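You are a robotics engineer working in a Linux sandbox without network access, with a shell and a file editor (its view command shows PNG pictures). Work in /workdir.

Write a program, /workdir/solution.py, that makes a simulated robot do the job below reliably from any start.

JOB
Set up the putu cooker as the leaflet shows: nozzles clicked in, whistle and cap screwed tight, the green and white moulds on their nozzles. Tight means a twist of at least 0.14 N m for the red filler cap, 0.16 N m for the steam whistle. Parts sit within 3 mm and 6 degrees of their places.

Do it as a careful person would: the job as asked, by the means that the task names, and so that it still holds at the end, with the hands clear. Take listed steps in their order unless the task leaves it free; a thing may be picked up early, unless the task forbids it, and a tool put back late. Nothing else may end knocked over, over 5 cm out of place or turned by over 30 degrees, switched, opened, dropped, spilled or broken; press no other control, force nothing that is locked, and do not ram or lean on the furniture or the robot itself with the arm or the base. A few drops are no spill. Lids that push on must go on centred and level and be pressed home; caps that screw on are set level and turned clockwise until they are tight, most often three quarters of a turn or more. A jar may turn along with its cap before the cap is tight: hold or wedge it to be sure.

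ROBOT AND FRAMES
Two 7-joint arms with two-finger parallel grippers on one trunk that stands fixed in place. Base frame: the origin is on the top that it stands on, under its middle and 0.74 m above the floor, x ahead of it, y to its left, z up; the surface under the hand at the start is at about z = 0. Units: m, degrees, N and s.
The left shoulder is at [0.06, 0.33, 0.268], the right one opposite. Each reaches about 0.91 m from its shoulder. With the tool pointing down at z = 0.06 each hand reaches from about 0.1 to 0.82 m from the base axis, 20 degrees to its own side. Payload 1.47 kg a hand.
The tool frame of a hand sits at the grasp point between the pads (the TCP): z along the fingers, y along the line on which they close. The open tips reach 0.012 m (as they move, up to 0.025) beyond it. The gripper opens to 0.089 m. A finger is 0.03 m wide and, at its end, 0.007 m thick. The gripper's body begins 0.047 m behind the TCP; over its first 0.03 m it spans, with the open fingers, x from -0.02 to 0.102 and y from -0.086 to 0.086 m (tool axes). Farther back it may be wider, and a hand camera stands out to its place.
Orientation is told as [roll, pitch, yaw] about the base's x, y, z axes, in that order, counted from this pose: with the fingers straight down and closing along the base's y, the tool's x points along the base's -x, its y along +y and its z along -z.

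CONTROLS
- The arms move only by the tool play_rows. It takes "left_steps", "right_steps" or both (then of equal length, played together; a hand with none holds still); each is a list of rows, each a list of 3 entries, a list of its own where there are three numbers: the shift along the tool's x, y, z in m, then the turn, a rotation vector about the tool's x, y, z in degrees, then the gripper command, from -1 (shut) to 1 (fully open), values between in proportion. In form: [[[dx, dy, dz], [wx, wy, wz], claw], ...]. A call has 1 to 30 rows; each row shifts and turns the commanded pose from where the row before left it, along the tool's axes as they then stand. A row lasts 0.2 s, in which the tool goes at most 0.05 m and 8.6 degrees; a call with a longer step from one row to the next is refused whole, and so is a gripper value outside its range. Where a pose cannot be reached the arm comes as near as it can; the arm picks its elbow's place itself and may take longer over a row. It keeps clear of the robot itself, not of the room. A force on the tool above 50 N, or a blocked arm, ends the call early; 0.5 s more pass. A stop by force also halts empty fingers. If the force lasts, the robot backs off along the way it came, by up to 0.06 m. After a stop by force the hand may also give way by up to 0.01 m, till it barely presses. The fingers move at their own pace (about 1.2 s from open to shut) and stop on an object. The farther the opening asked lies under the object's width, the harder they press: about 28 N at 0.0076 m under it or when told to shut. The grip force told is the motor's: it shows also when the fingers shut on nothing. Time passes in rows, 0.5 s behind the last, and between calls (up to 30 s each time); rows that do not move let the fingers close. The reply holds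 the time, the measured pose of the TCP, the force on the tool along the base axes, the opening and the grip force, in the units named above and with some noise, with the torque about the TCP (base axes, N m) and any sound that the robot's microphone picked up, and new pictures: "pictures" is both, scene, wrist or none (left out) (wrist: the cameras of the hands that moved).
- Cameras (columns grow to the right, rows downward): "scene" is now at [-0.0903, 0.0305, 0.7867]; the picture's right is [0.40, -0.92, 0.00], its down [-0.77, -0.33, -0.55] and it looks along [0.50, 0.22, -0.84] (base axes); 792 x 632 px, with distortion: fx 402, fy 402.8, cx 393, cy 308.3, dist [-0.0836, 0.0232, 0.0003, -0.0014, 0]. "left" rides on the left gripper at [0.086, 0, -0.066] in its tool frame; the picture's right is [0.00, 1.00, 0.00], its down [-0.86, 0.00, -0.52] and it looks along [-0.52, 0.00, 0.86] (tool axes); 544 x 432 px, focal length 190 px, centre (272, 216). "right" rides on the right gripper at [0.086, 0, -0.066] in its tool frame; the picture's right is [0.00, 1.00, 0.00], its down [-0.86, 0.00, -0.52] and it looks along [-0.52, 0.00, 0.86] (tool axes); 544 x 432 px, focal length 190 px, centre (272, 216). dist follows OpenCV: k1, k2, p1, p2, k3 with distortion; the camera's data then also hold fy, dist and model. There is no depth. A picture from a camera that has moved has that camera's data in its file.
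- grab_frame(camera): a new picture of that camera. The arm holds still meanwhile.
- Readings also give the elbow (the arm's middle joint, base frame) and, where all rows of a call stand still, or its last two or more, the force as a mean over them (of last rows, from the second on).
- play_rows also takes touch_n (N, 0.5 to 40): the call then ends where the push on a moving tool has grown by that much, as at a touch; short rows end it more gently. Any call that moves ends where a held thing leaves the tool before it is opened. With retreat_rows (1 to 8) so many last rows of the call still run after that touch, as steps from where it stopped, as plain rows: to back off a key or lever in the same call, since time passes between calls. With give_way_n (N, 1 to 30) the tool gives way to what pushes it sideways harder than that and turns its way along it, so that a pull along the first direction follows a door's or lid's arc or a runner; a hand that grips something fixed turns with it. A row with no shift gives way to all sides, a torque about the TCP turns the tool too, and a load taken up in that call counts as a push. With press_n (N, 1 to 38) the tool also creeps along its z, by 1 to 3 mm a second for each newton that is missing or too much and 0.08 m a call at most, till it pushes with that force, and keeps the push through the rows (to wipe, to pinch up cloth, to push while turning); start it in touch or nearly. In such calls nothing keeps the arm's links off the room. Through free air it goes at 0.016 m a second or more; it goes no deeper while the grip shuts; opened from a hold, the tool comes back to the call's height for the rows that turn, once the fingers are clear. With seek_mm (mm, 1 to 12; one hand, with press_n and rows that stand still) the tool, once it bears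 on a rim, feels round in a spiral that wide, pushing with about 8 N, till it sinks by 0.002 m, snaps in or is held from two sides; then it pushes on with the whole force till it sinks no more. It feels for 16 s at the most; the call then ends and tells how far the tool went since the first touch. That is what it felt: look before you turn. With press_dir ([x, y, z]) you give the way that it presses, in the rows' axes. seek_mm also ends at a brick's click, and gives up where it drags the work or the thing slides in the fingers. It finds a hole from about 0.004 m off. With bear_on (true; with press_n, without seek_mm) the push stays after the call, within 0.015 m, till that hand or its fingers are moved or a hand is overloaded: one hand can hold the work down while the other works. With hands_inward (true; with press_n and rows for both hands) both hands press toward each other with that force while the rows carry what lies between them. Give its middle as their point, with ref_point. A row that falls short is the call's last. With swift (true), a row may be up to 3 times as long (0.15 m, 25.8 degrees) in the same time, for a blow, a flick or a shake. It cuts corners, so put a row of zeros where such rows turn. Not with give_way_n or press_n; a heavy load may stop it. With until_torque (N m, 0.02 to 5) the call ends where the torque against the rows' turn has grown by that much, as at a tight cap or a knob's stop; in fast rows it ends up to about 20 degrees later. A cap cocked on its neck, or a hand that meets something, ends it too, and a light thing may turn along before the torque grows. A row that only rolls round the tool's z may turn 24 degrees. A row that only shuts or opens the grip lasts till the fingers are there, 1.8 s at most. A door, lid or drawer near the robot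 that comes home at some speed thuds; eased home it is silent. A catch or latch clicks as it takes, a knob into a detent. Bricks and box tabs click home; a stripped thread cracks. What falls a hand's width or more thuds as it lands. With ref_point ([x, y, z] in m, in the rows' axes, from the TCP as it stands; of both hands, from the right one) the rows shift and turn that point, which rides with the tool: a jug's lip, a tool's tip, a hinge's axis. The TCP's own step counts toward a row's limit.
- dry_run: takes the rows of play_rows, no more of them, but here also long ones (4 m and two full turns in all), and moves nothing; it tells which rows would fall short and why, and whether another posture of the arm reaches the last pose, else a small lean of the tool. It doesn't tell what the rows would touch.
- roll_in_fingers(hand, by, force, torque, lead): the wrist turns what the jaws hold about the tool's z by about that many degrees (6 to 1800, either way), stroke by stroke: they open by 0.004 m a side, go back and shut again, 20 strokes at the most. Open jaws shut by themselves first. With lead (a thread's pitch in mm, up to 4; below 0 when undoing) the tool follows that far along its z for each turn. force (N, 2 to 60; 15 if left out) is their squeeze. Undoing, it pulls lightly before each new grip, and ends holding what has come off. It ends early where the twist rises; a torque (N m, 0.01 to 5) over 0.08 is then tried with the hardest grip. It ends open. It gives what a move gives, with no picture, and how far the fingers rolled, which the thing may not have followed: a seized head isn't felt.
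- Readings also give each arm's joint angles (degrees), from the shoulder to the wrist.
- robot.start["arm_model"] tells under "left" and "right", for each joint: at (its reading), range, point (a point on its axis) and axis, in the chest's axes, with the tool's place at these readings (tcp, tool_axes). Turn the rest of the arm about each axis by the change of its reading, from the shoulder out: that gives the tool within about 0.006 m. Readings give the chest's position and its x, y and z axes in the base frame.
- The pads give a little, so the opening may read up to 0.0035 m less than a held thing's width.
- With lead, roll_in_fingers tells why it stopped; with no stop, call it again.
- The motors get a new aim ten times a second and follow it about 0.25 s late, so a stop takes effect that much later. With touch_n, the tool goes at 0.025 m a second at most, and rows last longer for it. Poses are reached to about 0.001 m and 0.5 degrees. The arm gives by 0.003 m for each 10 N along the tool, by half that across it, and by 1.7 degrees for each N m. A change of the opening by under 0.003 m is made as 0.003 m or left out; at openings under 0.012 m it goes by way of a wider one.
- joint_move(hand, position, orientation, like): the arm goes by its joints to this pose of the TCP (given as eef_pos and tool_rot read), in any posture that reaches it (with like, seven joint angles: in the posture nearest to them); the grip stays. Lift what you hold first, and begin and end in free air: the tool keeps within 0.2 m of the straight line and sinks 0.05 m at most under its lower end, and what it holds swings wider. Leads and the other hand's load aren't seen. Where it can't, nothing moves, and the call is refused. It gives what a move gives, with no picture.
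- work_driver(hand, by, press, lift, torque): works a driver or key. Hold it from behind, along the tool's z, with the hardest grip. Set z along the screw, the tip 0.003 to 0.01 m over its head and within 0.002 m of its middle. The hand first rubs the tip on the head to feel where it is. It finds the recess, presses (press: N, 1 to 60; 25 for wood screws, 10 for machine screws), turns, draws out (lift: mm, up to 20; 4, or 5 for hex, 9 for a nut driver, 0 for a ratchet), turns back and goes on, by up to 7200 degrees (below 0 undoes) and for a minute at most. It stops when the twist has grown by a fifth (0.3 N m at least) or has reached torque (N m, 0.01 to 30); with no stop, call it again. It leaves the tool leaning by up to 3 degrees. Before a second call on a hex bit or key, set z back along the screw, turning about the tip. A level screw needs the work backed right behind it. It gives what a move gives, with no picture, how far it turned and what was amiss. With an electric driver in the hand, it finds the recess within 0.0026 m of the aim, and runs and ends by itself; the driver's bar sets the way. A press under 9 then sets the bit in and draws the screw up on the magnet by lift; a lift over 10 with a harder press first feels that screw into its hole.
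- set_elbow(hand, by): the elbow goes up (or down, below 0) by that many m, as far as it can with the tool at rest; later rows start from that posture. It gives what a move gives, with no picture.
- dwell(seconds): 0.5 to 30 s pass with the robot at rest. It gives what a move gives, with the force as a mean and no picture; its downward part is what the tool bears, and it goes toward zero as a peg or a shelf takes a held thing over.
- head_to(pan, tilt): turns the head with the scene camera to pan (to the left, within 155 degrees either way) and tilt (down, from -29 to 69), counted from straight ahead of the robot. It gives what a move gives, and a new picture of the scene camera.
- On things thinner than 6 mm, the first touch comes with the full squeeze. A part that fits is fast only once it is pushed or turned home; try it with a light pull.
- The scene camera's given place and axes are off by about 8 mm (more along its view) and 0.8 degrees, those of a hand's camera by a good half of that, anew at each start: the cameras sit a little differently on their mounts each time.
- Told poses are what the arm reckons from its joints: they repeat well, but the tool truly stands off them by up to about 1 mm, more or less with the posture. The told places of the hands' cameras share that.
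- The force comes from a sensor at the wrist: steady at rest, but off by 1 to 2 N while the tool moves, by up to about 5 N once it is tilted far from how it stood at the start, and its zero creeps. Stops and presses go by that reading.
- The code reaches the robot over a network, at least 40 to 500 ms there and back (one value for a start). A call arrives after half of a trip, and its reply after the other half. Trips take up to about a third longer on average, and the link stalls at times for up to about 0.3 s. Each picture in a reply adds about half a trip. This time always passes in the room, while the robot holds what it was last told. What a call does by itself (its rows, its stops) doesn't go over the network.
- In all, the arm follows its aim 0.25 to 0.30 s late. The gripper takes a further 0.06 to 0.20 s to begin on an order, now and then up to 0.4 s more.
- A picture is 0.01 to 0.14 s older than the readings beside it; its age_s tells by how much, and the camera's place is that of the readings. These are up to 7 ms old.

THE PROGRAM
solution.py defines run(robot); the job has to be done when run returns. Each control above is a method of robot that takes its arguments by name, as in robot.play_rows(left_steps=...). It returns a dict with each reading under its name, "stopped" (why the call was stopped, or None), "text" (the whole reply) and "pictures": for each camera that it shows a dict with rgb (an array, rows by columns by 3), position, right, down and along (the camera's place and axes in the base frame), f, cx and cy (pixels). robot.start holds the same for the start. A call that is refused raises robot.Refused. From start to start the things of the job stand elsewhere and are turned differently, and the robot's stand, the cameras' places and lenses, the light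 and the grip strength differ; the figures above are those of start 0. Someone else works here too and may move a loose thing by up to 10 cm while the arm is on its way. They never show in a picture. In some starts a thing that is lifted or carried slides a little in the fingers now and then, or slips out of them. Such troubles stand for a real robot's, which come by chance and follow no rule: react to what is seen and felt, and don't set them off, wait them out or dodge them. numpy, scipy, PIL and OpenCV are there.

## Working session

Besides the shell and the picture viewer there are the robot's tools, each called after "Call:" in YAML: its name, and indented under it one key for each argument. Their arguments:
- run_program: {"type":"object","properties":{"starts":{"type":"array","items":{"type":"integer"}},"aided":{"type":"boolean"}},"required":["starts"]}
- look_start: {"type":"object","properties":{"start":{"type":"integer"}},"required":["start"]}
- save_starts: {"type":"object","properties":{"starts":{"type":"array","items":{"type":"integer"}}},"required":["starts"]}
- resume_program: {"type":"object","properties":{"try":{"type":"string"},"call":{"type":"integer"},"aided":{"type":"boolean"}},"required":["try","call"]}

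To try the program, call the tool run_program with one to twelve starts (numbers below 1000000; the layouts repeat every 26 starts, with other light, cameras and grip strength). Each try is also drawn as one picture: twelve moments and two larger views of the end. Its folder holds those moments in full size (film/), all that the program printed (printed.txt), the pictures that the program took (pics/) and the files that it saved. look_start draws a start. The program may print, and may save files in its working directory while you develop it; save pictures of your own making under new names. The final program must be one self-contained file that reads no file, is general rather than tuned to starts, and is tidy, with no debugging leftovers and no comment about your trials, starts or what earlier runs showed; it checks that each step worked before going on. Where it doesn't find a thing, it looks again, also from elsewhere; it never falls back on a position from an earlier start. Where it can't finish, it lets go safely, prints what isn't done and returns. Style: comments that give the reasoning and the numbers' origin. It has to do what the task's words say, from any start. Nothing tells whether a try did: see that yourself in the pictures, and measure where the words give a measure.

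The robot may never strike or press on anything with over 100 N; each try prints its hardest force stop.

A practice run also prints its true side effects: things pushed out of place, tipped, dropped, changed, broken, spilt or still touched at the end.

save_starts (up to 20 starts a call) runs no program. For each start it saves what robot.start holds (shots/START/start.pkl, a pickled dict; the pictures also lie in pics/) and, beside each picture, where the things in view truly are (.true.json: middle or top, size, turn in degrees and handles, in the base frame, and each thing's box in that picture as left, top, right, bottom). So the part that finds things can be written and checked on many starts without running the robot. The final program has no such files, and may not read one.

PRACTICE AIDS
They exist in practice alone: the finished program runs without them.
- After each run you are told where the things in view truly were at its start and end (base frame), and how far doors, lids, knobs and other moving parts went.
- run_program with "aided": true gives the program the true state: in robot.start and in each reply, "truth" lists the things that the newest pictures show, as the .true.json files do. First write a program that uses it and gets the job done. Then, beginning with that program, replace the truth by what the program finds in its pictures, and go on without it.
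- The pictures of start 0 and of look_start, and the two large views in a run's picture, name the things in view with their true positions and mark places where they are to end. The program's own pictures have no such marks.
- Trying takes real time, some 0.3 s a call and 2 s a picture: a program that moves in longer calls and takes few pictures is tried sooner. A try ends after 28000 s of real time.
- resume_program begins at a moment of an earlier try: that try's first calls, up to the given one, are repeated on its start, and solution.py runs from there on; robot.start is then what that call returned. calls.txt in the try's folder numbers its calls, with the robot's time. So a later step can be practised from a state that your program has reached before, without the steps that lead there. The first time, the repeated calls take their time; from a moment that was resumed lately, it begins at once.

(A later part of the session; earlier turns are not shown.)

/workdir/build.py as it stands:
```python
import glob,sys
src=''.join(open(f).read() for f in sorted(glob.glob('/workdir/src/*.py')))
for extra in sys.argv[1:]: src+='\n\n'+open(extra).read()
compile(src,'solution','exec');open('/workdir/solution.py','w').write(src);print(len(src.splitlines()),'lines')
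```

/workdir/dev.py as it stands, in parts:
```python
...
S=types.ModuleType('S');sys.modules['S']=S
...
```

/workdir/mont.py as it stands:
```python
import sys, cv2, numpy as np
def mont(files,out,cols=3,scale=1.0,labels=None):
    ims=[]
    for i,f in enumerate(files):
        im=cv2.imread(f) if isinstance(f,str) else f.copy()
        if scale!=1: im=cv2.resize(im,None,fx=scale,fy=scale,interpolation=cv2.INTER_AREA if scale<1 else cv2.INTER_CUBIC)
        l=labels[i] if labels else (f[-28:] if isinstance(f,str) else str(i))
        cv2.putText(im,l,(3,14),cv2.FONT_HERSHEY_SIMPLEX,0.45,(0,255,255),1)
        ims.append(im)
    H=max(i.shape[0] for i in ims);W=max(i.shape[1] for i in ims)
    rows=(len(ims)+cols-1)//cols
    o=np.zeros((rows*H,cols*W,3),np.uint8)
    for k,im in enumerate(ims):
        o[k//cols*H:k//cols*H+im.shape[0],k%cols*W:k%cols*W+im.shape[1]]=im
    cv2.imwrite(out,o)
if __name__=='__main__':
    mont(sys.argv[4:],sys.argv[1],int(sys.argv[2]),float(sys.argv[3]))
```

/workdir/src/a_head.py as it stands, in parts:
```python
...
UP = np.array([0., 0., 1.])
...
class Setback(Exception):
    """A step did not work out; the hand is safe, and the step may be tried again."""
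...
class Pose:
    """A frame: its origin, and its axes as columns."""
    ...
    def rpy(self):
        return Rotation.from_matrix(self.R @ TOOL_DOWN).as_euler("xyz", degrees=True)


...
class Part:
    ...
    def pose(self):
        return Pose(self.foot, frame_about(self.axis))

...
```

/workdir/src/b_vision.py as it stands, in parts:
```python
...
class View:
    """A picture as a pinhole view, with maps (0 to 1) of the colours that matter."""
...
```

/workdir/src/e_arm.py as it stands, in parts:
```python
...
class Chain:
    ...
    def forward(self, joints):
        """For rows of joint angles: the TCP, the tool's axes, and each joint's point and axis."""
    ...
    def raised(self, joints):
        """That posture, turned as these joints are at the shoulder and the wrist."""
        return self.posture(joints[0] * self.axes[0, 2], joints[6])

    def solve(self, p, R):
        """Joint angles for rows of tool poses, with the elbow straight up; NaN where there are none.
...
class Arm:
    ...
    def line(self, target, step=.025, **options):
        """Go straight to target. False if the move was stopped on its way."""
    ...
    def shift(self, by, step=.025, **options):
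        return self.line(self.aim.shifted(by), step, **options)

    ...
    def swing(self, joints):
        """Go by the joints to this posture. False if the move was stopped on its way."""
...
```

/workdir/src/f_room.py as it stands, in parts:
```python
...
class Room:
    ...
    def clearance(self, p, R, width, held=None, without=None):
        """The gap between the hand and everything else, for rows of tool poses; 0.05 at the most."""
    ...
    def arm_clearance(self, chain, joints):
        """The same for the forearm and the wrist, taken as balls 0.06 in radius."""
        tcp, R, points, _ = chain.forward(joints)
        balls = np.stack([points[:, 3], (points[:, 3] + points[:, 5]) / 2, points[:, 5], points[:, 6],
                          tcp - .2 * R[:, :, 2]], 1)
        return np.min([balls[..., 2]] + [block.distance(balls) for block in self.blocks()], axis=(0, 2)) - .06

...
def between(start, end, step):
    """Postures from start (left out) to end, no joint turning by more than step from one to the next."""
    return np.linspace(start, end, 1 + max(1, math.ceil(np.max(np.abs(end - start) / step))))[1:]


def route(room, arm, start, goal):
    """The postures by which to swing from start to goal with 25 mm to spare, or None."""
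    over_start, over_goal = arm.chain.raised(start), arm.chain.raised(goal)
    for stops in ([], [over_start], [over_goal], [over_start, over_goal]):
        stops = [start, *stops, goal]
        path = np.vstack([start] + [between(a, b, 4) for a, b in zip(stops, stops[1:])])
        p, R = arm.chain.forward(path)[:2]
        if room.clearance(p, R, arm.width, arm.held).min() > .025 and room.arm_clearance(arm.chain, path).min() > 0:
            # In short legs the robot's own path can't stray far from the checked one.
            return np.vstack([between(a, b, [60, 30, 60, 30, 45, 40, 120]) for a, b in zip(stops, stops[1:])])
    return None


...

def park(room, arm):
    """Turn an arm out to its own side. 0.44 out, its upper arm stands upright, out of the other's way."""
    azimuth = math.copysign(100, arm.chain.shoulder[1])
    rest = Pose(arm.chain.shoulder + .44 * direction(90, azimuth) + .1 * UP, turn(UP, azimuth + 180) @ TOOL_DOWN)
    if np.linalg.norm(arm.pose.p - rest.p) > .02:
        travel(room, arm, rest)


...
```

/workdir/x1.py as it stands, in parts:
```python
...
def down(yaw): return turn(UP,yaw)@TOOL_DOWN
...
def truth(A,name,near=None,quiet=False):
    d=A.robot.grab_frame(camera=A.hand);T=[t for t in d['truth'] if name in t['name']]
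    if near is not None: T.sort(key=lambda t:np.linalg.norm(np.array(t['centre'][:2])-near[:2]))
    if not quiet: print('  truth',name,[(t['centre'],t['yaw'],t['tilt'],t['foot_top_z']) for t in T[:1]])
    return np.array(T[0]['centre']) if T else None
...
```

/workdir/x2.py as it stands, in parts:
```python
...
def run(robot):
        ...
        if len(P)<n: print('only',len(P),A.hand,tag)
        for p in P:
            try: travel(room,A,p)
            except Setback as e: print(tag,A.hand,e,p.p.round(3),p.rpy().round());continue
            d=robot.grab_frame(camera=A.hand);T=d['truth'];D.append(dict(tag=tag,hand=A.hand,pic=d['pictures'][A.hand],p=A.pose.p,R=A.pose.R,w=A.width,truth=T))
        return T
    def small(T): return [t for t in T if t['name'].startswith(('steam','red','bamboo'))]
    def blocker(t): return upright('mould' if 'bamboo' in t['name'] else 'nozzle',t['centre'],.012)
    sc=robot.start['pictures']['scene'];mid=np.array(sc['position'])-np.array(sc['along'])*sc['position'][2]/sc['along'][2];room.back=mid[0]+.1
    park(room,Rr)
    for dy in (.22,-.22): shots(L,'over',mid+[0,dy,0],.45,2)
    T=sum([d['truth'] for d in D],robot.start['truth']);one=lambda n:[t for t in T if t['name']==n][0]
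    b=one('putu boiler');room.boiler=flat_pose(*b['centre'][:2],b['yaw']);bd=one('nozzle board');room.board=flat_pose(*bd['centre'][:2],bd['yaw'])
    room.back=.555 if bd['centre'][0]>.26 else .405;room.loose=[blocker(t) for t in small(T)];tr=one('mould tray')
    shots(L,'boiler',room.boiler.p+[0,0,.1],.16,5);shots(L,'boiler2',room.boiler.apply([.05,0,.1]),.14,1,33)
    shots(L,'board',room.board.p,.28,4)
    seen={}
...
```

Call:
run_program:
  starts: [1,8]
  aided: true

```text
start 1: the program ran to its end; ended at 196 s after 119 calls; force stops 0; side effects: none; picture: runs/010_start1/film.png
truly, at the start (base frame, m): putu boiler middle [0.349, 0.036, 0.052], turned -91.0 degrees; bamboo mould of green dough middle [0.387, -0.198, 0.042], turned -88.0 degrees; bamboo mould of white dough middle [0.467, -0.195, 0.042], turned -88.0 degrees; bamboo mould of white dough middle [0.47, -0.275, 0.042], turned -88.0 degrees; bamboo mould of green dough middle [0.39, -0.278, 0.042], turned -88.0 degrees; steam nozzle middle [0.32, 0.341, 0.027], turned -130.0 degrees; steam nozzle middle [0.485, 0.28, 0.029], turned -37.0 degrees; steam nozzle middle [0.268, 0.229, 0.029], turned -138.0 degrees; steam nozzle middle [0.313, 0.474, 0.017], turned -107.0 degrees; red filler cap middle [0.378, 0.228, 0.019], turned 22.0 degrees; steam whistle middle [0.378, 0.456, 0.017], turned 67.0 degrees; packed snack box middle [0.651, 0.3, 0.229], turned -90.0 degrees; nozzle board middle [0.348, 0.326, 0.012], turned -95.0 degrees; packed snack box middle [0.661, 0.298, 0.174], turned -92.0 degrees; packed snack box middle [0.655, 0.496, 0.174], turned -87.0 degrees; packed snack box middle [0.66, 0.354, 0.028], turned -92.0 degrees
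truly, at the end (base frame, m): putu boiler middle [0.349, 0.036, 0.052], turned -91.0 degrees; bamboo mould of green dough middle [0.387, -0.198, 0.042], turned -88.0 degrees; bamboo mould of white dough middle [0.467, -0.195, 0.042], turned -88.0 degrees; bamboo mould of white dough middle [0.47, -0.275, 0.042], turned -88.0 degrees; bamboo mould of green dough middle [0.39, -0.278, 0.042], turned -88.0 degrees; steam nozzle middle [0.32, 0.341, 0.027], turned -130.0 degrees; steam nozzle middle [0.485, 0.28, 0.029], turned -37.0 degrees; steam nozzle middle [0.268, 0.229, 0.029], turned -138.0 degrees; steam nozzle middle [0.313, 0.474, 0.017], turned -107.0 degrees; red filler cap middle [0.378, 0.228, 0.019], turned 22.0 degrees; steam whistle middle [0.378, 0.456, 0.017], turned 67.0 degrees; red checked towel middle [0.101, -0.632, 0.023], its own corners [[0.197, -0.578, 0.01], [0.129, -0.656, 0.001], [0.009, -0.72, 0.001], [0.134, -0.578, 0.02]], 20% lying open
37 views 150.4 195.5

start 8: the program crashed; ended at 0 s after 0 calls; force stops 0; side effects: none; picture: runs/010_start8/film.png
truly, at the start (base frame, m): putu boiler middle [0.239, 0.479, 0.052], turned -88.0 degrees; bamboo mould of green dough middle [0.217, 0.259, 0.042], turned -88.0 degrees; bamboo mould of white dough middle [0.297, 0.262, 0.042], turned -88.0 degrees; bamboo mould of white dough middle [0.3, 0.182, 0.042], turned -88.0 degrees; bamboo mould of green dough middle [0.22, 0.179, 0.042], turned -88.0 degrees; steam nozzle middle [0.342, 0.861, 0.019], turned -147.0 degrees; steam nozzle middle [0.035, 0.743, 0.019], turned -78.0 degrees; steam nozzle middle [0.09, 0.914, 0.019], turned -93.0 degrees; steam nozzle middle [0.178, 0.785, 0.027], turned -142.0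 degrees; red filler cap middle [0.128, 0.655, 0.019], turned 106.0 degrees; steam whistle middle [0.231, 0.694, 0.021], turned 7.0 degrees; banana leaf bundle middle [0.505, -0.11, 0.164], turned -91.0 degrees; banana leaf bundle middle [0.505, -0.11, 0.012], turned -89.0 degrees; leaflet middle [0.483, 0.315, 0.133], turned -95.0 degrees; mould tray middle [0.259, 0.22, 0.007], turned -88.0 degrees; nozzle board middle [0.185, 0.775, 0.012], turned -90.0 degrees
truly, at the end (base frame, m): putu boiler middle [0.239, 0.479, 0.052], turned -88.0 degrees; bamboo mould of green dough middle [0.217, 0.259, 0.042], turned -88.0 degrees; bamboo mould of white dough middle [0.297, 0.262, 0.042], turned -88.0 degrees; bamboo mould of white dough middle [0.3, 0.182, 0.042], turned -88.0 degrees; bamboo mould of green dough middle [0.22, 0.179, 0.042], turned -88.0 degrees; steam nozzle middle [0.342, 0.861, 0.019], turned -147.0 degrees; steam nozzle middle [0.035, 0.743, 0.019], turned -78.0 degrees; steam nozzle middle [0.09, 0.914, 0.019], turned -93.0 degrees; steam nozzle middle [0.178, 0.785, 0.027], turned -142.0 degrees; red filler cap middle [0.128, 0.655, 0.019], turned 106.0 degrees; steam whistle middle [0.231, 0.694, 0.021], turned 7.0 degrees; banana leaf bundle middle [0.505, -0.11, 0.164], turned -91.0 degrees; banana leaf bundle middle [0.505, -0.11, 0.012], turned -89.0 degrees; leaflet middle [0.483, 0.315, 0.133], turned -95.0 degrees; mould tray middle [0.259, 0.22, 0.007], turned -88.0 degrees; nozzle board middle [0.185, 0.775, 0.012], turned -90.0 degrees
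Traceback (most recent call last):
  File "solution.py", line 916, in run
    park(room,Rr)
    ~~~~^^^^^^^^^
  File "solution.py", line 862, in park
    travel(room, arm, rest)
    ~~~~~~^^^^^^^^^^^^^^^^^
  File "solution.py", line 848, in travel
    raise Setback("there is no free way for the arm")
<run_path>.Setback: there is no free way for the arm
```

```bash
cd /workdir && cp runs/010_start1/D.pkl data/D1.pkl && python3 - <<'EOF'
p='/workdir/src/f_room.py';s=open(p).read()
a=s.index('def route(');b=s.index('def park(')
s=s[:a]+'''def route(room, arm, start, goal, cramped):
    """The postures by which to swing from start to goal with 25 mm to spare, or None.

    From a cramped start it is enough that the gap never narrows on the way to that margin.
    """
    over_start, over_goal = arm.chain.raised(start), arm.chain.raised(goal)
    for stops in ([], [over_start], [over_goal], [over_start, over_goal]):
        stops = [start, *stops, goal]
        path = np.vstack([start] + [between(a, b, 4) for a, b in zip(stops, stops[1:])])
        p, R = arm.chain.forward(path)[:2]
        spare = np.minimum(room.clearance(p, R, arm.width, arm.held) - .025, room.arm_clearance(arm.chain, path))
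        if (spare >= (np.minimum(np.maximum.accumulate(spare) - .002, 0) if cramped else 0)).all():
            # In short legs the robot's own path can't stray far from the checked one.
            return np.vstack([between(a, b, [60, 30, 60, 30, 45, 40, 120]) for a, b in zip(stops, stops[1:])])
    return None


def travel(room, arm, target):
    """Bring the tool to a pose: straight up as far as needed, over by the joints, straight down."""
    lifts = np.array([0, .04, .08, .13, .2])
    starts, goals = (arm.chain.solve(end.p + np.outer(lifts, UP), np.tile(end.R, (len(lifts), 1, 1)))
                     for end in (arm.aim, target))
    starts[0] = arm.joints
    ways = sorted(product(np.flatnonzero(np.isfinite(starts[:, 0])), np.flatnonzero(np.isfinite(goals[:, 0]))), key=sum)
    for cramped, (rise, drop) in product((False, True), ways):
        legs = route(room, arm, starts[rise], goals[drop], cramped)
        if legs is not None:
            break
    else:
        raise Setback("there is no free way for the arm")
    arrived = (rise == 0 or arm.shift(lifts[rise] * UP)) and all(arm.swing(leg) for leg in legs)
    if not (arrived and (drop == 0 or arm.line(target))):
        raise Setback(f"the arm was stopped on its way: {arm.stopped}")
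    if np.linalg.norm(arm.pose.p - target.p) > .004:
        arm.aim = arm.pose
        raise Setback("the arm fell short")


'''+s[b:]
open(p,'w').write(s)
p='/workdir/x2.py';s=open(p).read()
s=s.replace('room.back=mid[0]+.1','room.back=mid[0]+.15');open(p,'w').write(s)
EOF
python3 build.py x2.py
```

```text
936 lines
```

Call:
run_program:
  starts: [8,2,3,5,7,10,14]
  aided: true

```text
start 8: the program ran to its end; ended at 200 s after 117 calls; force stops 0; side effects: none; picture: runs/011_start8/film.png
truly, at the start (base frame, m): putu boiler middle [0.239, 0.479, 0.052], turned -88.0 degrees; bamboo mould of green dough middle [0.217, 0.259, 0.042], turned -88.0 degrees; bamboo mould of white dough middle [0.297, 0.262, 0.042], turned -88.0 degrees; bamboo mould of white dough middle [0.3, 0.182, 0.042], turned -88.0 degrees; bamboo mould of green dough middle [0.22, 0.179, 0.042], turned -88.0 degrees; steam nozzle middle [0.342, 0.861, 0.019], turned -147.0 degrees; steam nozzle middle [0.035, 0.743, 0.019], turned -78.0 degrees; steam nozzle middle [0.09, 0.914, 0.019], turned -93.0 degrees; steam nozzle middle [0.178, 0.785, 0.027], turned -142.0 degrees; red filler cap middle [0.128, 0.655, 0.019], turned 106.0 degrees; steam whistle middle [0.231, 0.694, 0.021], turned 7.0 degrees; banana leaf bundle middle [0.505, -0.11, 0.164], turned -91.0 degrees; banana leaf bundle middle [0.505, -0.11, 0.012], turned -89.0 degrees; leaflet middle [0.483, 0.315, 0.133], turned -95.0 degrees; mould tray middle [0.259, 0.22, 0.007], turned -88.0 degrees; nozzle board middle [0.185, 0.775, 0.012], turned -90.0 degrees
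truly, at the end (base frame, m): putu boiler middle [0.239, 0.479, 0.052], turned -88.0 degrees; bamboo mould of green dough middle [0.217, 0.259, 0.042], turned -88.0 degrees; bamboo mould of white dough middle [0.297, 0.262, 0.042], turned -88.0 degrees; bamboo mould of white dough middle [0.3, 0.182, 0.042], turned -88.0 degrees; bamboo mould of green dough middle [0.22, 0.179, 0.042], turned -88.0 degrees; steam nozzle middle [0.342, 0.861, 0.019], turned -147.0 degrees; steam nozzle middle [0.035, 0.743, 0.019], turned -78.0 degrees; steam nozzle middle [0.09, 0.914, 0.019], turned -93.0 degrees; steam nozzle middle [0.178, 0.785, 0.027], turned -142.0 degrees; red filler cap middle [0.128, 0.655, 0.019], turned 106.0 degrees; steam whistle middle [0.231, 0.694, 0.021], turned 7.0 degrees; nozzle board middle [0.185, 0.775, 0.012], turned -90.0 degrees
32 views 200.1 9.0

start 2: the program ran to its end; ended at 211 s after 134 calls; force stops 0; side effects: none; picture: runs/011_start2/film.png
truly, at the start (base frame, m): putu boiler middle [0.344, 0.082, 0.052], turned -93.0 degrees; bamboo mould of green dough middle [0.383, -0.127, 0.042], turned -91.0 degrees; bamboo mould of white dough middle [0.463, -0.129, 0.042], turned -91.0 degrees; bamboo mould of white dough middle [0.461, -0.209, 0.042], turned -91.0 degrees; bamboo mould of green dough middle [0.381, -0.207, 0.042], turned -91.0 degrees; steam nozzle middle [0.336, 0.276, 0.029], turned 94.0 degrees; steam nozzle middle [0.237, 0.369, 0.029], turned 165.0 degrees; steam nozzle middle [0.203, 0.258, 0.029], turned 65.0 degrees; red filler cap middle [0.486, 0.438, 0.017], turned -71.0 degrees; steam whistle middle [0.455, 0.26, 0.021], turned -35.0 degrees; packed snack box middle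 [0.651, 0.35, 0.229], turned -90.0 degrees; packed snack box middle [0.661, 0.348, 0.174], turned -92.0 degrees; packed snack box middle [0.655, 0.546, 0.174], turned -87.0 degrees; nozzle board middle [0.335, 0.375, 0.012], turned -90.0 degrees; packed snack box middle [0.66, 0.404, 0.028], turned -92.0 degrees; leaflet middle [0.642, -0.075, 0.133], turned -94.0 degrees
truly, at the end (base frame, m): putu boiler middle [0.344, 0.082, 0.052], turned -93.0 degrees; bamboo mould of green dough middle [0.383, -0.127, 0.042], turned -91.0 degrees; bamboo mould of white dough middle [0.463, -0.129, 0.042], turned -91.0 degrees; bamboo mould of white dough middle [0.461, -0.209, 0.042], turned -91.0 degrees; bamboo mould of green dough middle [0.381, -0.207, 0.042], turned -91.0 degrees; steam nozzle middle [0.336, 0.276, 0.029], turned 94.0 degrees; steam nozzle middle [0.237, 0.369, 0.029], turned 165.0 degrees; steam nozzle middle [0.203, 0.258, 0.029], turned 65.0 degrees; red filler cap middle [0.486, 0.438, 0.017], turned -71.0 degrees; steam whistle middle [0.455, 0.26, 0.021], turned -35.0 degrees; red checked towel middle [0.101, -0.582, 0.023], its own corners [[0.197, -0.528, 0.01], [0.129, -0.606, 0.001], [0.009, -0.67, 0.001], [0.134, -0.528, 0.02]], 20% lying open
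37 views 166.0 211.4

start 3: the program ran to its end; ended at 179 s after 121 calls; force stops 0; side effects: none; picture: runs/011_start3/film.png
truly, at the start (base frame, m): putu boiler middle [0.377, 0.14, 0.052], turned -93.0 degrees; bamboo mould of green dough middle [0.378, -0.105, 0.042], turned -81.0 degrees; bamboo mould of white dough middle [0.457, -0.092, 0.042], turned -81.0 degrees; bamboo mould of white dough middle [0.469, -0.171, 0.042], turned -81.0 degrees; bamboo mould of green dough middle [0.39, -0.184, 0.042], turned -81.0 degrees; steam nozzle middle [0.189, 0.526, 0.019], turned 124.0 degrees; steam nozzle middle [0.303, 0.399, 0.027], turned -11.0 degrees; steam nozzle middle [0.41, 0.438, 0.029], turned -96.0 degrees; steam nozzle middle [0.287, 0.536, 0.029], turned -61.0 degrees; red filler cap middle [0.458, 0.312, 0.019], turned 170.0 degrees; steam whistle middle [0.487, 0.361, 0.017], turned -46.0 degrees; leaflet middle [0.648, 0.014, 0.133], turned -91.0 degrees; mould tray middle [0.424, -0.138, 0.007], turned -81.0 degrees; packed snack box middle [0.651, 0.4, 0.229], turned -90.0 degrees
truly, at the end (base frame, m): putu boiler middle [0.377, 0.14, 0.052], turned -93.0 degrees; bamboo mould of green dough middle [0.378, -0.105, 0.042], turned -81.0 degrees; bamboo mould of white dough middle [0.457, -0.092, 0.042], turned -81.0 degrees; bamboo mould of white dough middle [0.469, -0.171, 0.042], turned -81.0 degrees; bamboo mould of green dough middle [0.39, -0.184, 0.042], turned -81.0 degrees; steam nozzle middle [0.303, 0.399, 0.027], turned -11.0 degrees; steam nozzle middle [0.41, 0.438, 0.029], turned -96.0 degrees; red filler cap middle [0.458, 0.312, 0.019], turned 170.0 degrees; steam whistle middle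 [0.487, 0.361, 0.017], turned -46.0 degrees; red checked towel middle [0.101, -0.532, 0.023], its own corners [[0.197, -0.478, 0.01], [0.129, -0.556, 0.001], [0.009, -0.62, 0.001], [0.134, -0.478, 0.02]], 20% lying open
37 views 137.9 179.4

start 5: the program ran to its end; ended at 230 s after 125 calls; force stops 0; side effects: none; picture: runs/011_start5/film.png
truly, at the start (base frame, m): putu boiler middle [0.341, 0.04, 0.052], turned -22.0 degrees; bamboo mould of green dough middle [0.398, -0.163, 0.042], turned -93.0 degrees; bamboo mould of white dough middle [0.478, -0.167, 0.042], turned -93.0 degrees; bamboo mould of white dough middle [0.474, -0.247, 0.042], turned -93.0 degrees; bamboo mould of green dough middle [0.394, -0.242, 0.042], turned -93.0 degrees; steam nozzle middle [0.278, 0.262, 0.029], turned 42.0 degrees; steam nozzle middle [0.347, 0.22, 0.029], turned -101.0 degrees; steam nozzle middle [0.429, 0.437, 0.029], turned -111.0 degrees; steam nozzle middle [0.374, 0.302, 0.029], turned -172.0 degrees; red filler cap middle [0.46, 0.357, 0.019], turned 43.0 degrees; steam whistle middle [0.183, 0.34, 0.019], turned -179.0 degrees; packed snack box middle [0.651, 0.3, 0.229], turned -90.0 degrees; packed snack box middle [0.661, 0.298, 0.174], turned -92.0 degrees; packed snack box middle [0.654, 0.496, 0.174], turned -87.0 degrees; nozzle board middle [0.324, 0.321, 0.012], turned -93.0 degrees; packed snack box middle [0.66, 0.354, 0.028], turned -92.0 degrees
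truly, at the end (base frame, m): putu boiler middle [0.341, 0.04, 0.052], turned -22.0 degrees; bamboo mould of green dough middle [0.398, -0.163, 0.042], turned -93.0 degrees; bamboo mould of white dough middle [0.478, -0.167, 0.042], turned -93.0 degrees; bamboo mould of white dough middle [0.474, -0.247, 0.042], turned -93.0 degrees; bamboo mould of green dough middle [0.394, -0.242, 0.042], turned -93.0 degrees; steam nozzle middle [0.278, 0.262, 0.029], turned 42.0 degrees; steam nozzle middle [0.347, 0.22, 0.029], turned -101.0 degrees; steam nozzle middle [0.429, 0.437, 0.029], turned -111.0 degrees; steam nozzle middle [0.374, 0.302, 0.029], turned -172.0 degrees; red filler cap middle [0.46, 0.357, 0.019], turned 43.0 degrees; steam whistle middle [0.183, 0.34, 0.019], turned -179.0 degrees; red checked towel middle [0.101, -0.631, 0.023], its own corners [[0.197, -0.578, 0.01], [0.129, -0.656, 0.001], [0.009, -0.72, 0.001], [0.134, -0.578, 0.02]], 20% lying open
37 views 178.6 229.6

start 7: the program ran to its end; ended at 203 s after 119 calls; force stops 0; side effects: none; picture: runs/011_start7/film.png
truly, at the start (base frame, m): putu boiler middle [0.368, 0.095, 0.052], turned -85.0 degrees; bamboo mould of green dough middle [0.383, -0.133, 0.042], turned -83.0 degrees; bamboo mould of white dough middle [0.462, -0.124, 0.042], turned -83.0 degrees; bamboo mould of white dough middle [0.472, -0.203, 0.042], turned -83.0 degrees; bamboo mould of green dough middle [0.393, -0.213, 0.042], turned -83.0 degrees; steam nozzle middle [0.299, 0.3, 0.029], turned -114.0 degrees; steam nozzle middle [0.238, 0.254, 0.029], turned -93.0 degrees; steam nozzle middle [0.184, 0.425, 0.019], turned -125.0 degrees; steam nozzle middle [0.317, 0.499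, 0.029], turned 53.0 degrees; red filler cap middle [0.419, 0.474, 0.019], turned 92.0 degrees; steam whistle middle [0.434, 0.283, 0.021], turned 126.0 degrees; mould tray middle [0.427, -0.168, 0.007], turned -83.0 degrees; leaflet middle [0.642, 0.0, 0.133], turned -89.0 degrees; packed snack box middle [0.651, 0.35, 0.229], turned -90.0 degrees; nozzle board middle [0.335, 0.375, 0.012], turned -90.0 degrees; packed snack box middle [0.661, 0.348, 0.174], turned -92.0 degrees
truly, at the end (base frame, m): putu boiler middle [0.368, 0.095, 0.052], turned -85.0 degrees; bamboo mould of green dough middle [0.383, -0.133, 0.042], turned -83.0 degrees; bamboo mould of white dough middle [0.462, -0.124, 0.042], turned -83.0 degrees; bamboo mould of white dough middle [0.472, -0.203, 0.042], turned -83.0 degrees; bamboo mould of green dough middle [0.393, -0.213, 0.042], turned -83.0 degrees; steam nozzle middle [0.299, 0.3, 0.029], turned -114.0 degrees; steam nozzle middle [0.238, 0.254, 0.029], turned -93.0 degrees; red filler cap middle [0.419, 0.474, 0.019], turned 92.0 degrees; steam whistle middle [0.434, 0.283, 0.021], turned 126.0 degrees; red checked towel middle [0.101, -0.582, 0.023], its own corners [[0.197, -0.528, 0.01], [0.129, -0.606, 0.001], [0.009, -0.67, 0.001], [0.134, -0.528, 0.02]], 20% lying open
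37 views 150.2 203.0

start 10: the program ran to its end; ended at 165 s after 116 calls; force stops 0; side effects: none; picture: runs/011_start10/film.png
truly, at the start (base frame, m): putu boiler middle [0.331, 0.001, 0.052], turned 177.0 degrees; bamboo mould of green dough middle [0.369, -0.238, 0.042], turned -103.0 degrees; bamboo mould of white dough middle [0.447, -0.256, 0.042], turned -103.0 degrees; bamboo mould of white dough middle [0.429, -0.334, 0.042], turned -103.0 degrees; bamboo mould of green dough middle [0.351, -0.315, 0.042], turned -103.0 degrees; steam nozzle middle [0.449, 0.383, 0.029], turned 150.0 degrees; steam nozzle middle [0.357, 0.195, 0.029], turned -168.0 degrees; steam nozzle middle [0.358, 0.38, 0.029], turned -111.0 degrees; steam nozzle middle [0.427, 0.241, 0.029], turned 40.0 degrees; red filler cap middle [0.209, 0.233, 0.019], turned -166.0 degrees; steam whistle middle [0.209, 0.352, 0.021], turned -68.0 degrees; packed snack box middle [0.651, 0.25, 0.229], turned -90.0 degrees; nozzle board middle [0.345, 0.276, 0.012], turned -88.0 degrees; packed snack box middle [0.661, 0.248, 0.174], turned -92.0 degrees; leaflet middle [0.641, -0.133, 0.133], turned -93.0 degrees; mould tray middle [0.399, -0.286, 0.007], turned -103.0 degrees
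truly, at the end (base frame, m): putu boiler middle [0.331, 0.001, 0.052], turned 177.0 degrees; bamboo mould of green dough middle [0.369, -0.238, 0.042], turned -103.0 degrees; bamboo mould of white dough middle [0.447, -0.256, 0.042], turned -103.0 degrees; bamboo mould of white dough middle [0.429, -0.334, 0.042], turned -103.0 degrees; bamboo mould of green dough middle [0.351, -0.315, 0.042], turned -103.0 degrees; steam nozzle middle [0.449, 0.383, 0.029], turned 150.0 degrees; steam nozzle middle [0.357, 0.195, 0.029], turned -168.0 degrees; steam nozzle middle [0.358, 0.38, 0.029], turned -111.0 degrees; steam nozzle middle [0.427, 0.241, 0.029], turned 40.0 degrees; red filler cap middle [0.209, 0.233, 0.019], turned -166.0 degrees; steam whistle middle [0.209, 0.352, 0.021], turned -68.0 degrees; red checked towel middle [0.101, -0.682, 0.023], its own corners [[0.197, -0.628, 0.01], [0.129, -0.706, 0.001], [0.009, -0.77, 0.001], [0.134, -0.628, 0.02]], 20% lying open
37 views 129.9 165.1

start 14: the program ran to its end; ended at 209 s after 129 calls; force stops 0; side effects: none; picture: runs/011_start14/film.png
truly, at the start (base frame, m): putu boiler middle [0.375, 0.105, 0.052], turned -169.0 degrees; bamboo mould of green dough middle [0.382, -0.077, 0.042], turned -89.0 degrees; bamboo mould of white dough middle [0.462, -0.076, 0.042], turned -89.0 degrees; bamboo mould of white dough middle [0.464, -0.156, 0.042], turned -89.0 degrees; bamboo mould of green dough middle [0.384, -0.157, 0.042], turned -89.0 degrees; steam nozzle middle [0.305, 0.311, 0.019], turned 68.0 degrees; steam nozzle middle [0.281, 0.4, 0.029], turned 30.0 degrees; steam nozzle middle [0.179, 0.44, 0.019], turned 48.0 degrees; steam nozzle middle [0.462,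 0.541, 0.029], turned -97.0 degrees; red filler cap middle [0.467, 0.39, 0.019], turned 57.0 degrees; steam whistle middle [0.239, 0.556, 0.021], turned 76.0 degrees; leaflet middle [0.655, 0.024, 0.133], turned -90.0 degrees; mould tray middle [0.423, -0.117, 0.007], turned -89.0 degrees; packed snack box middle [0.651, 0.4, 0.229], turned -90.0 degrees; packed snack box middle [0.661, 0.398, 0.174], turned -92.0 degrees
truly, at the end (base frame, m): putu boiler middle [0.375, 0.105, 0.052], turned -169.0 degrees; bamboo mould of green dough middle [0.382, -0.077, 0.042], turned -89.0 degrees; bamboo mould of white dough middle [0.462, -0.076, 0.042], turned -89.0 degrees; bamboo mould of white dough middle [0.464, -0.156, 0.042], turned -89.0 degrees; bamboo mould of green dough middle [0.384, -0.157, 0.042], turned -89.0 degrees; steam nozzle middle [0.305, 0.311, 0.019], turned 68.0 degrees; steam nozzle middle [0.281, 0.4, 0.029], turned 30.0 degrees; steam nozzle middle [0.179, 0.44, 0.019], turned 48.0 degrees; steam nozzle middle [0.462, 0.541, 0.029], turned -97.0 degrees; red filler cap middle [0.467, 0.39, 0.019], turned 57.0 degrees; steam whistle middle [0.239, 0.556, 0.021], turned 76.0 degrees; red checked towel middle [0.101, -0.531, 0.023], its own corners [[0.197, -0.478, 0.01], [0.129, -0.556, 0.001], [0.009, -0.62, 0.001], [0.134, -0.478, 0.02]], 20% lying open
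37 views 159.1 208.9
```

```bash
cd /workdir; for d in runs/011_start*; do s=${d##*start}; cp $d/D.pkl data/D$s.pkl; done; ls -la data
```

```text
total 222636
drwxr-xr-x 2 agent agent     4096 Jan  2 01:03 .
drwxr-xr-x 9 agent agent     4096 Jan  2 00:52 ..
-rw-r--r-- 1 agent agent 26194029 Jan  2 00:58 D1.pkl
-rw-r--r-- 1 agent agent 26196556 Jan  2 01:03 D10.pkl
-rw-r--r-- 1 agent agent 26194871 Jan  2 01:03 D14.pkl
-rw-r--r-- 1 agent agent 26193328 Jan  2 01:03 D2.pkl
-rw-r--r-- 1 agent agent 26190368 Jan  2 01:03 D3.pkl
-rw-r--r-- 1 agent agent 26192509 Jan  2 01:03 D5.pkl
-rw-r--r-- 1 agent agent 26195268 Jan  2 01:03 D7.pkl
-rw-r--r-- 1 agent agent 22643867 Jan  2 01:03 D8.pkl
-rw-r--r-- 1 agent agent      288 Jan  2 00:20 cal0.npy
-rw-r--r-- 1 agent agent 21946115 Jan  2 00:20 cal0.pkl
```

```bash
cd /workdir
cat >> dev.py <<'EOF'
STARTS=[1,2,3,5,7,8,10,14]
def data(s): return pickle.load(open(f'/workdir/data/D{s}.pkl','rb'))
def view(d,m=np.zeros(6)): return S.View(d['pic'],m,S.Pose(d['p'],d['R']),d['w'])
def alltruth(D):
    th={}
    for d in D:
        for t in d['truth']: th[(t['name'],tuple(np.round(t['centre'],2)))]=t
    return list(th.values())
def one(D,n): return [t for t in alltruth(D) if t['name']==n][0]
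EOF
python3 -c "
from dev import *
ims=[]
for s in (2,8,14):
    D=data(s);ims+=[d['pic']['rgb'][:,:,::-1].copy() for d in D if d['tag']=='over']
    print([(d['p'].round(2).tolist(),S.Pose(d['p'],d['R']).rpy().round().tolist()) for d in D if d['tag']=='over'])
mont(ims,'v/a.png',4,0.8)
print([(t['name'],t['centre'],t['tilt']) for t in alltruth(data(2)) if 'steam' in t['name']])"
```

```text
[([0.3, 0.39, 0.35], [0.0, -0.0, -15.0]), ([0.47, 0.36, 0.35], [-0.0, -0.0, 180.0]), ([0.31, -0.04, 0.35], [0.0, 0.0, -30.0]), ([0.44, -0.13, 0.35], [0.0, 0.0, 135.0])]
[([0.08, 0.64, 0.35], [0.0, 0.0, 60.0]), ([0.14, 0.79, 0.35], [0.0, -0.0, -105.0]), ([-0.06, 0.45, 0.26], [0.0, -30.0, -45.0]), ([0.18, 0.21, 0.35], [-0.0, -0.0, 135.0])]
[([0.45, 0.42, 0.35], [0.0, -0.0, -165.0]), ([0.3, 0.36, 0.35], [-0.0, 0.0, 30.0]), ([0.3, 0.0, 0.35], [0.0, -0.0, -30.0]), ([0.43, -0.1, 0.35], [0.0, 0.0, 135.0])]
[('steam nozzle', [0.336, 0.276, 0.029], 0), ('steam nozzle', [0.237, 0.369, 0.029], 0), ('steam nozzle', [0.203, 0.258, 0.029], 0), ('steam nozzle', [0.186, 0.486, 0.019], 0), ('steam whistle', [0.455, 0.26, 0.021], 99)]
```

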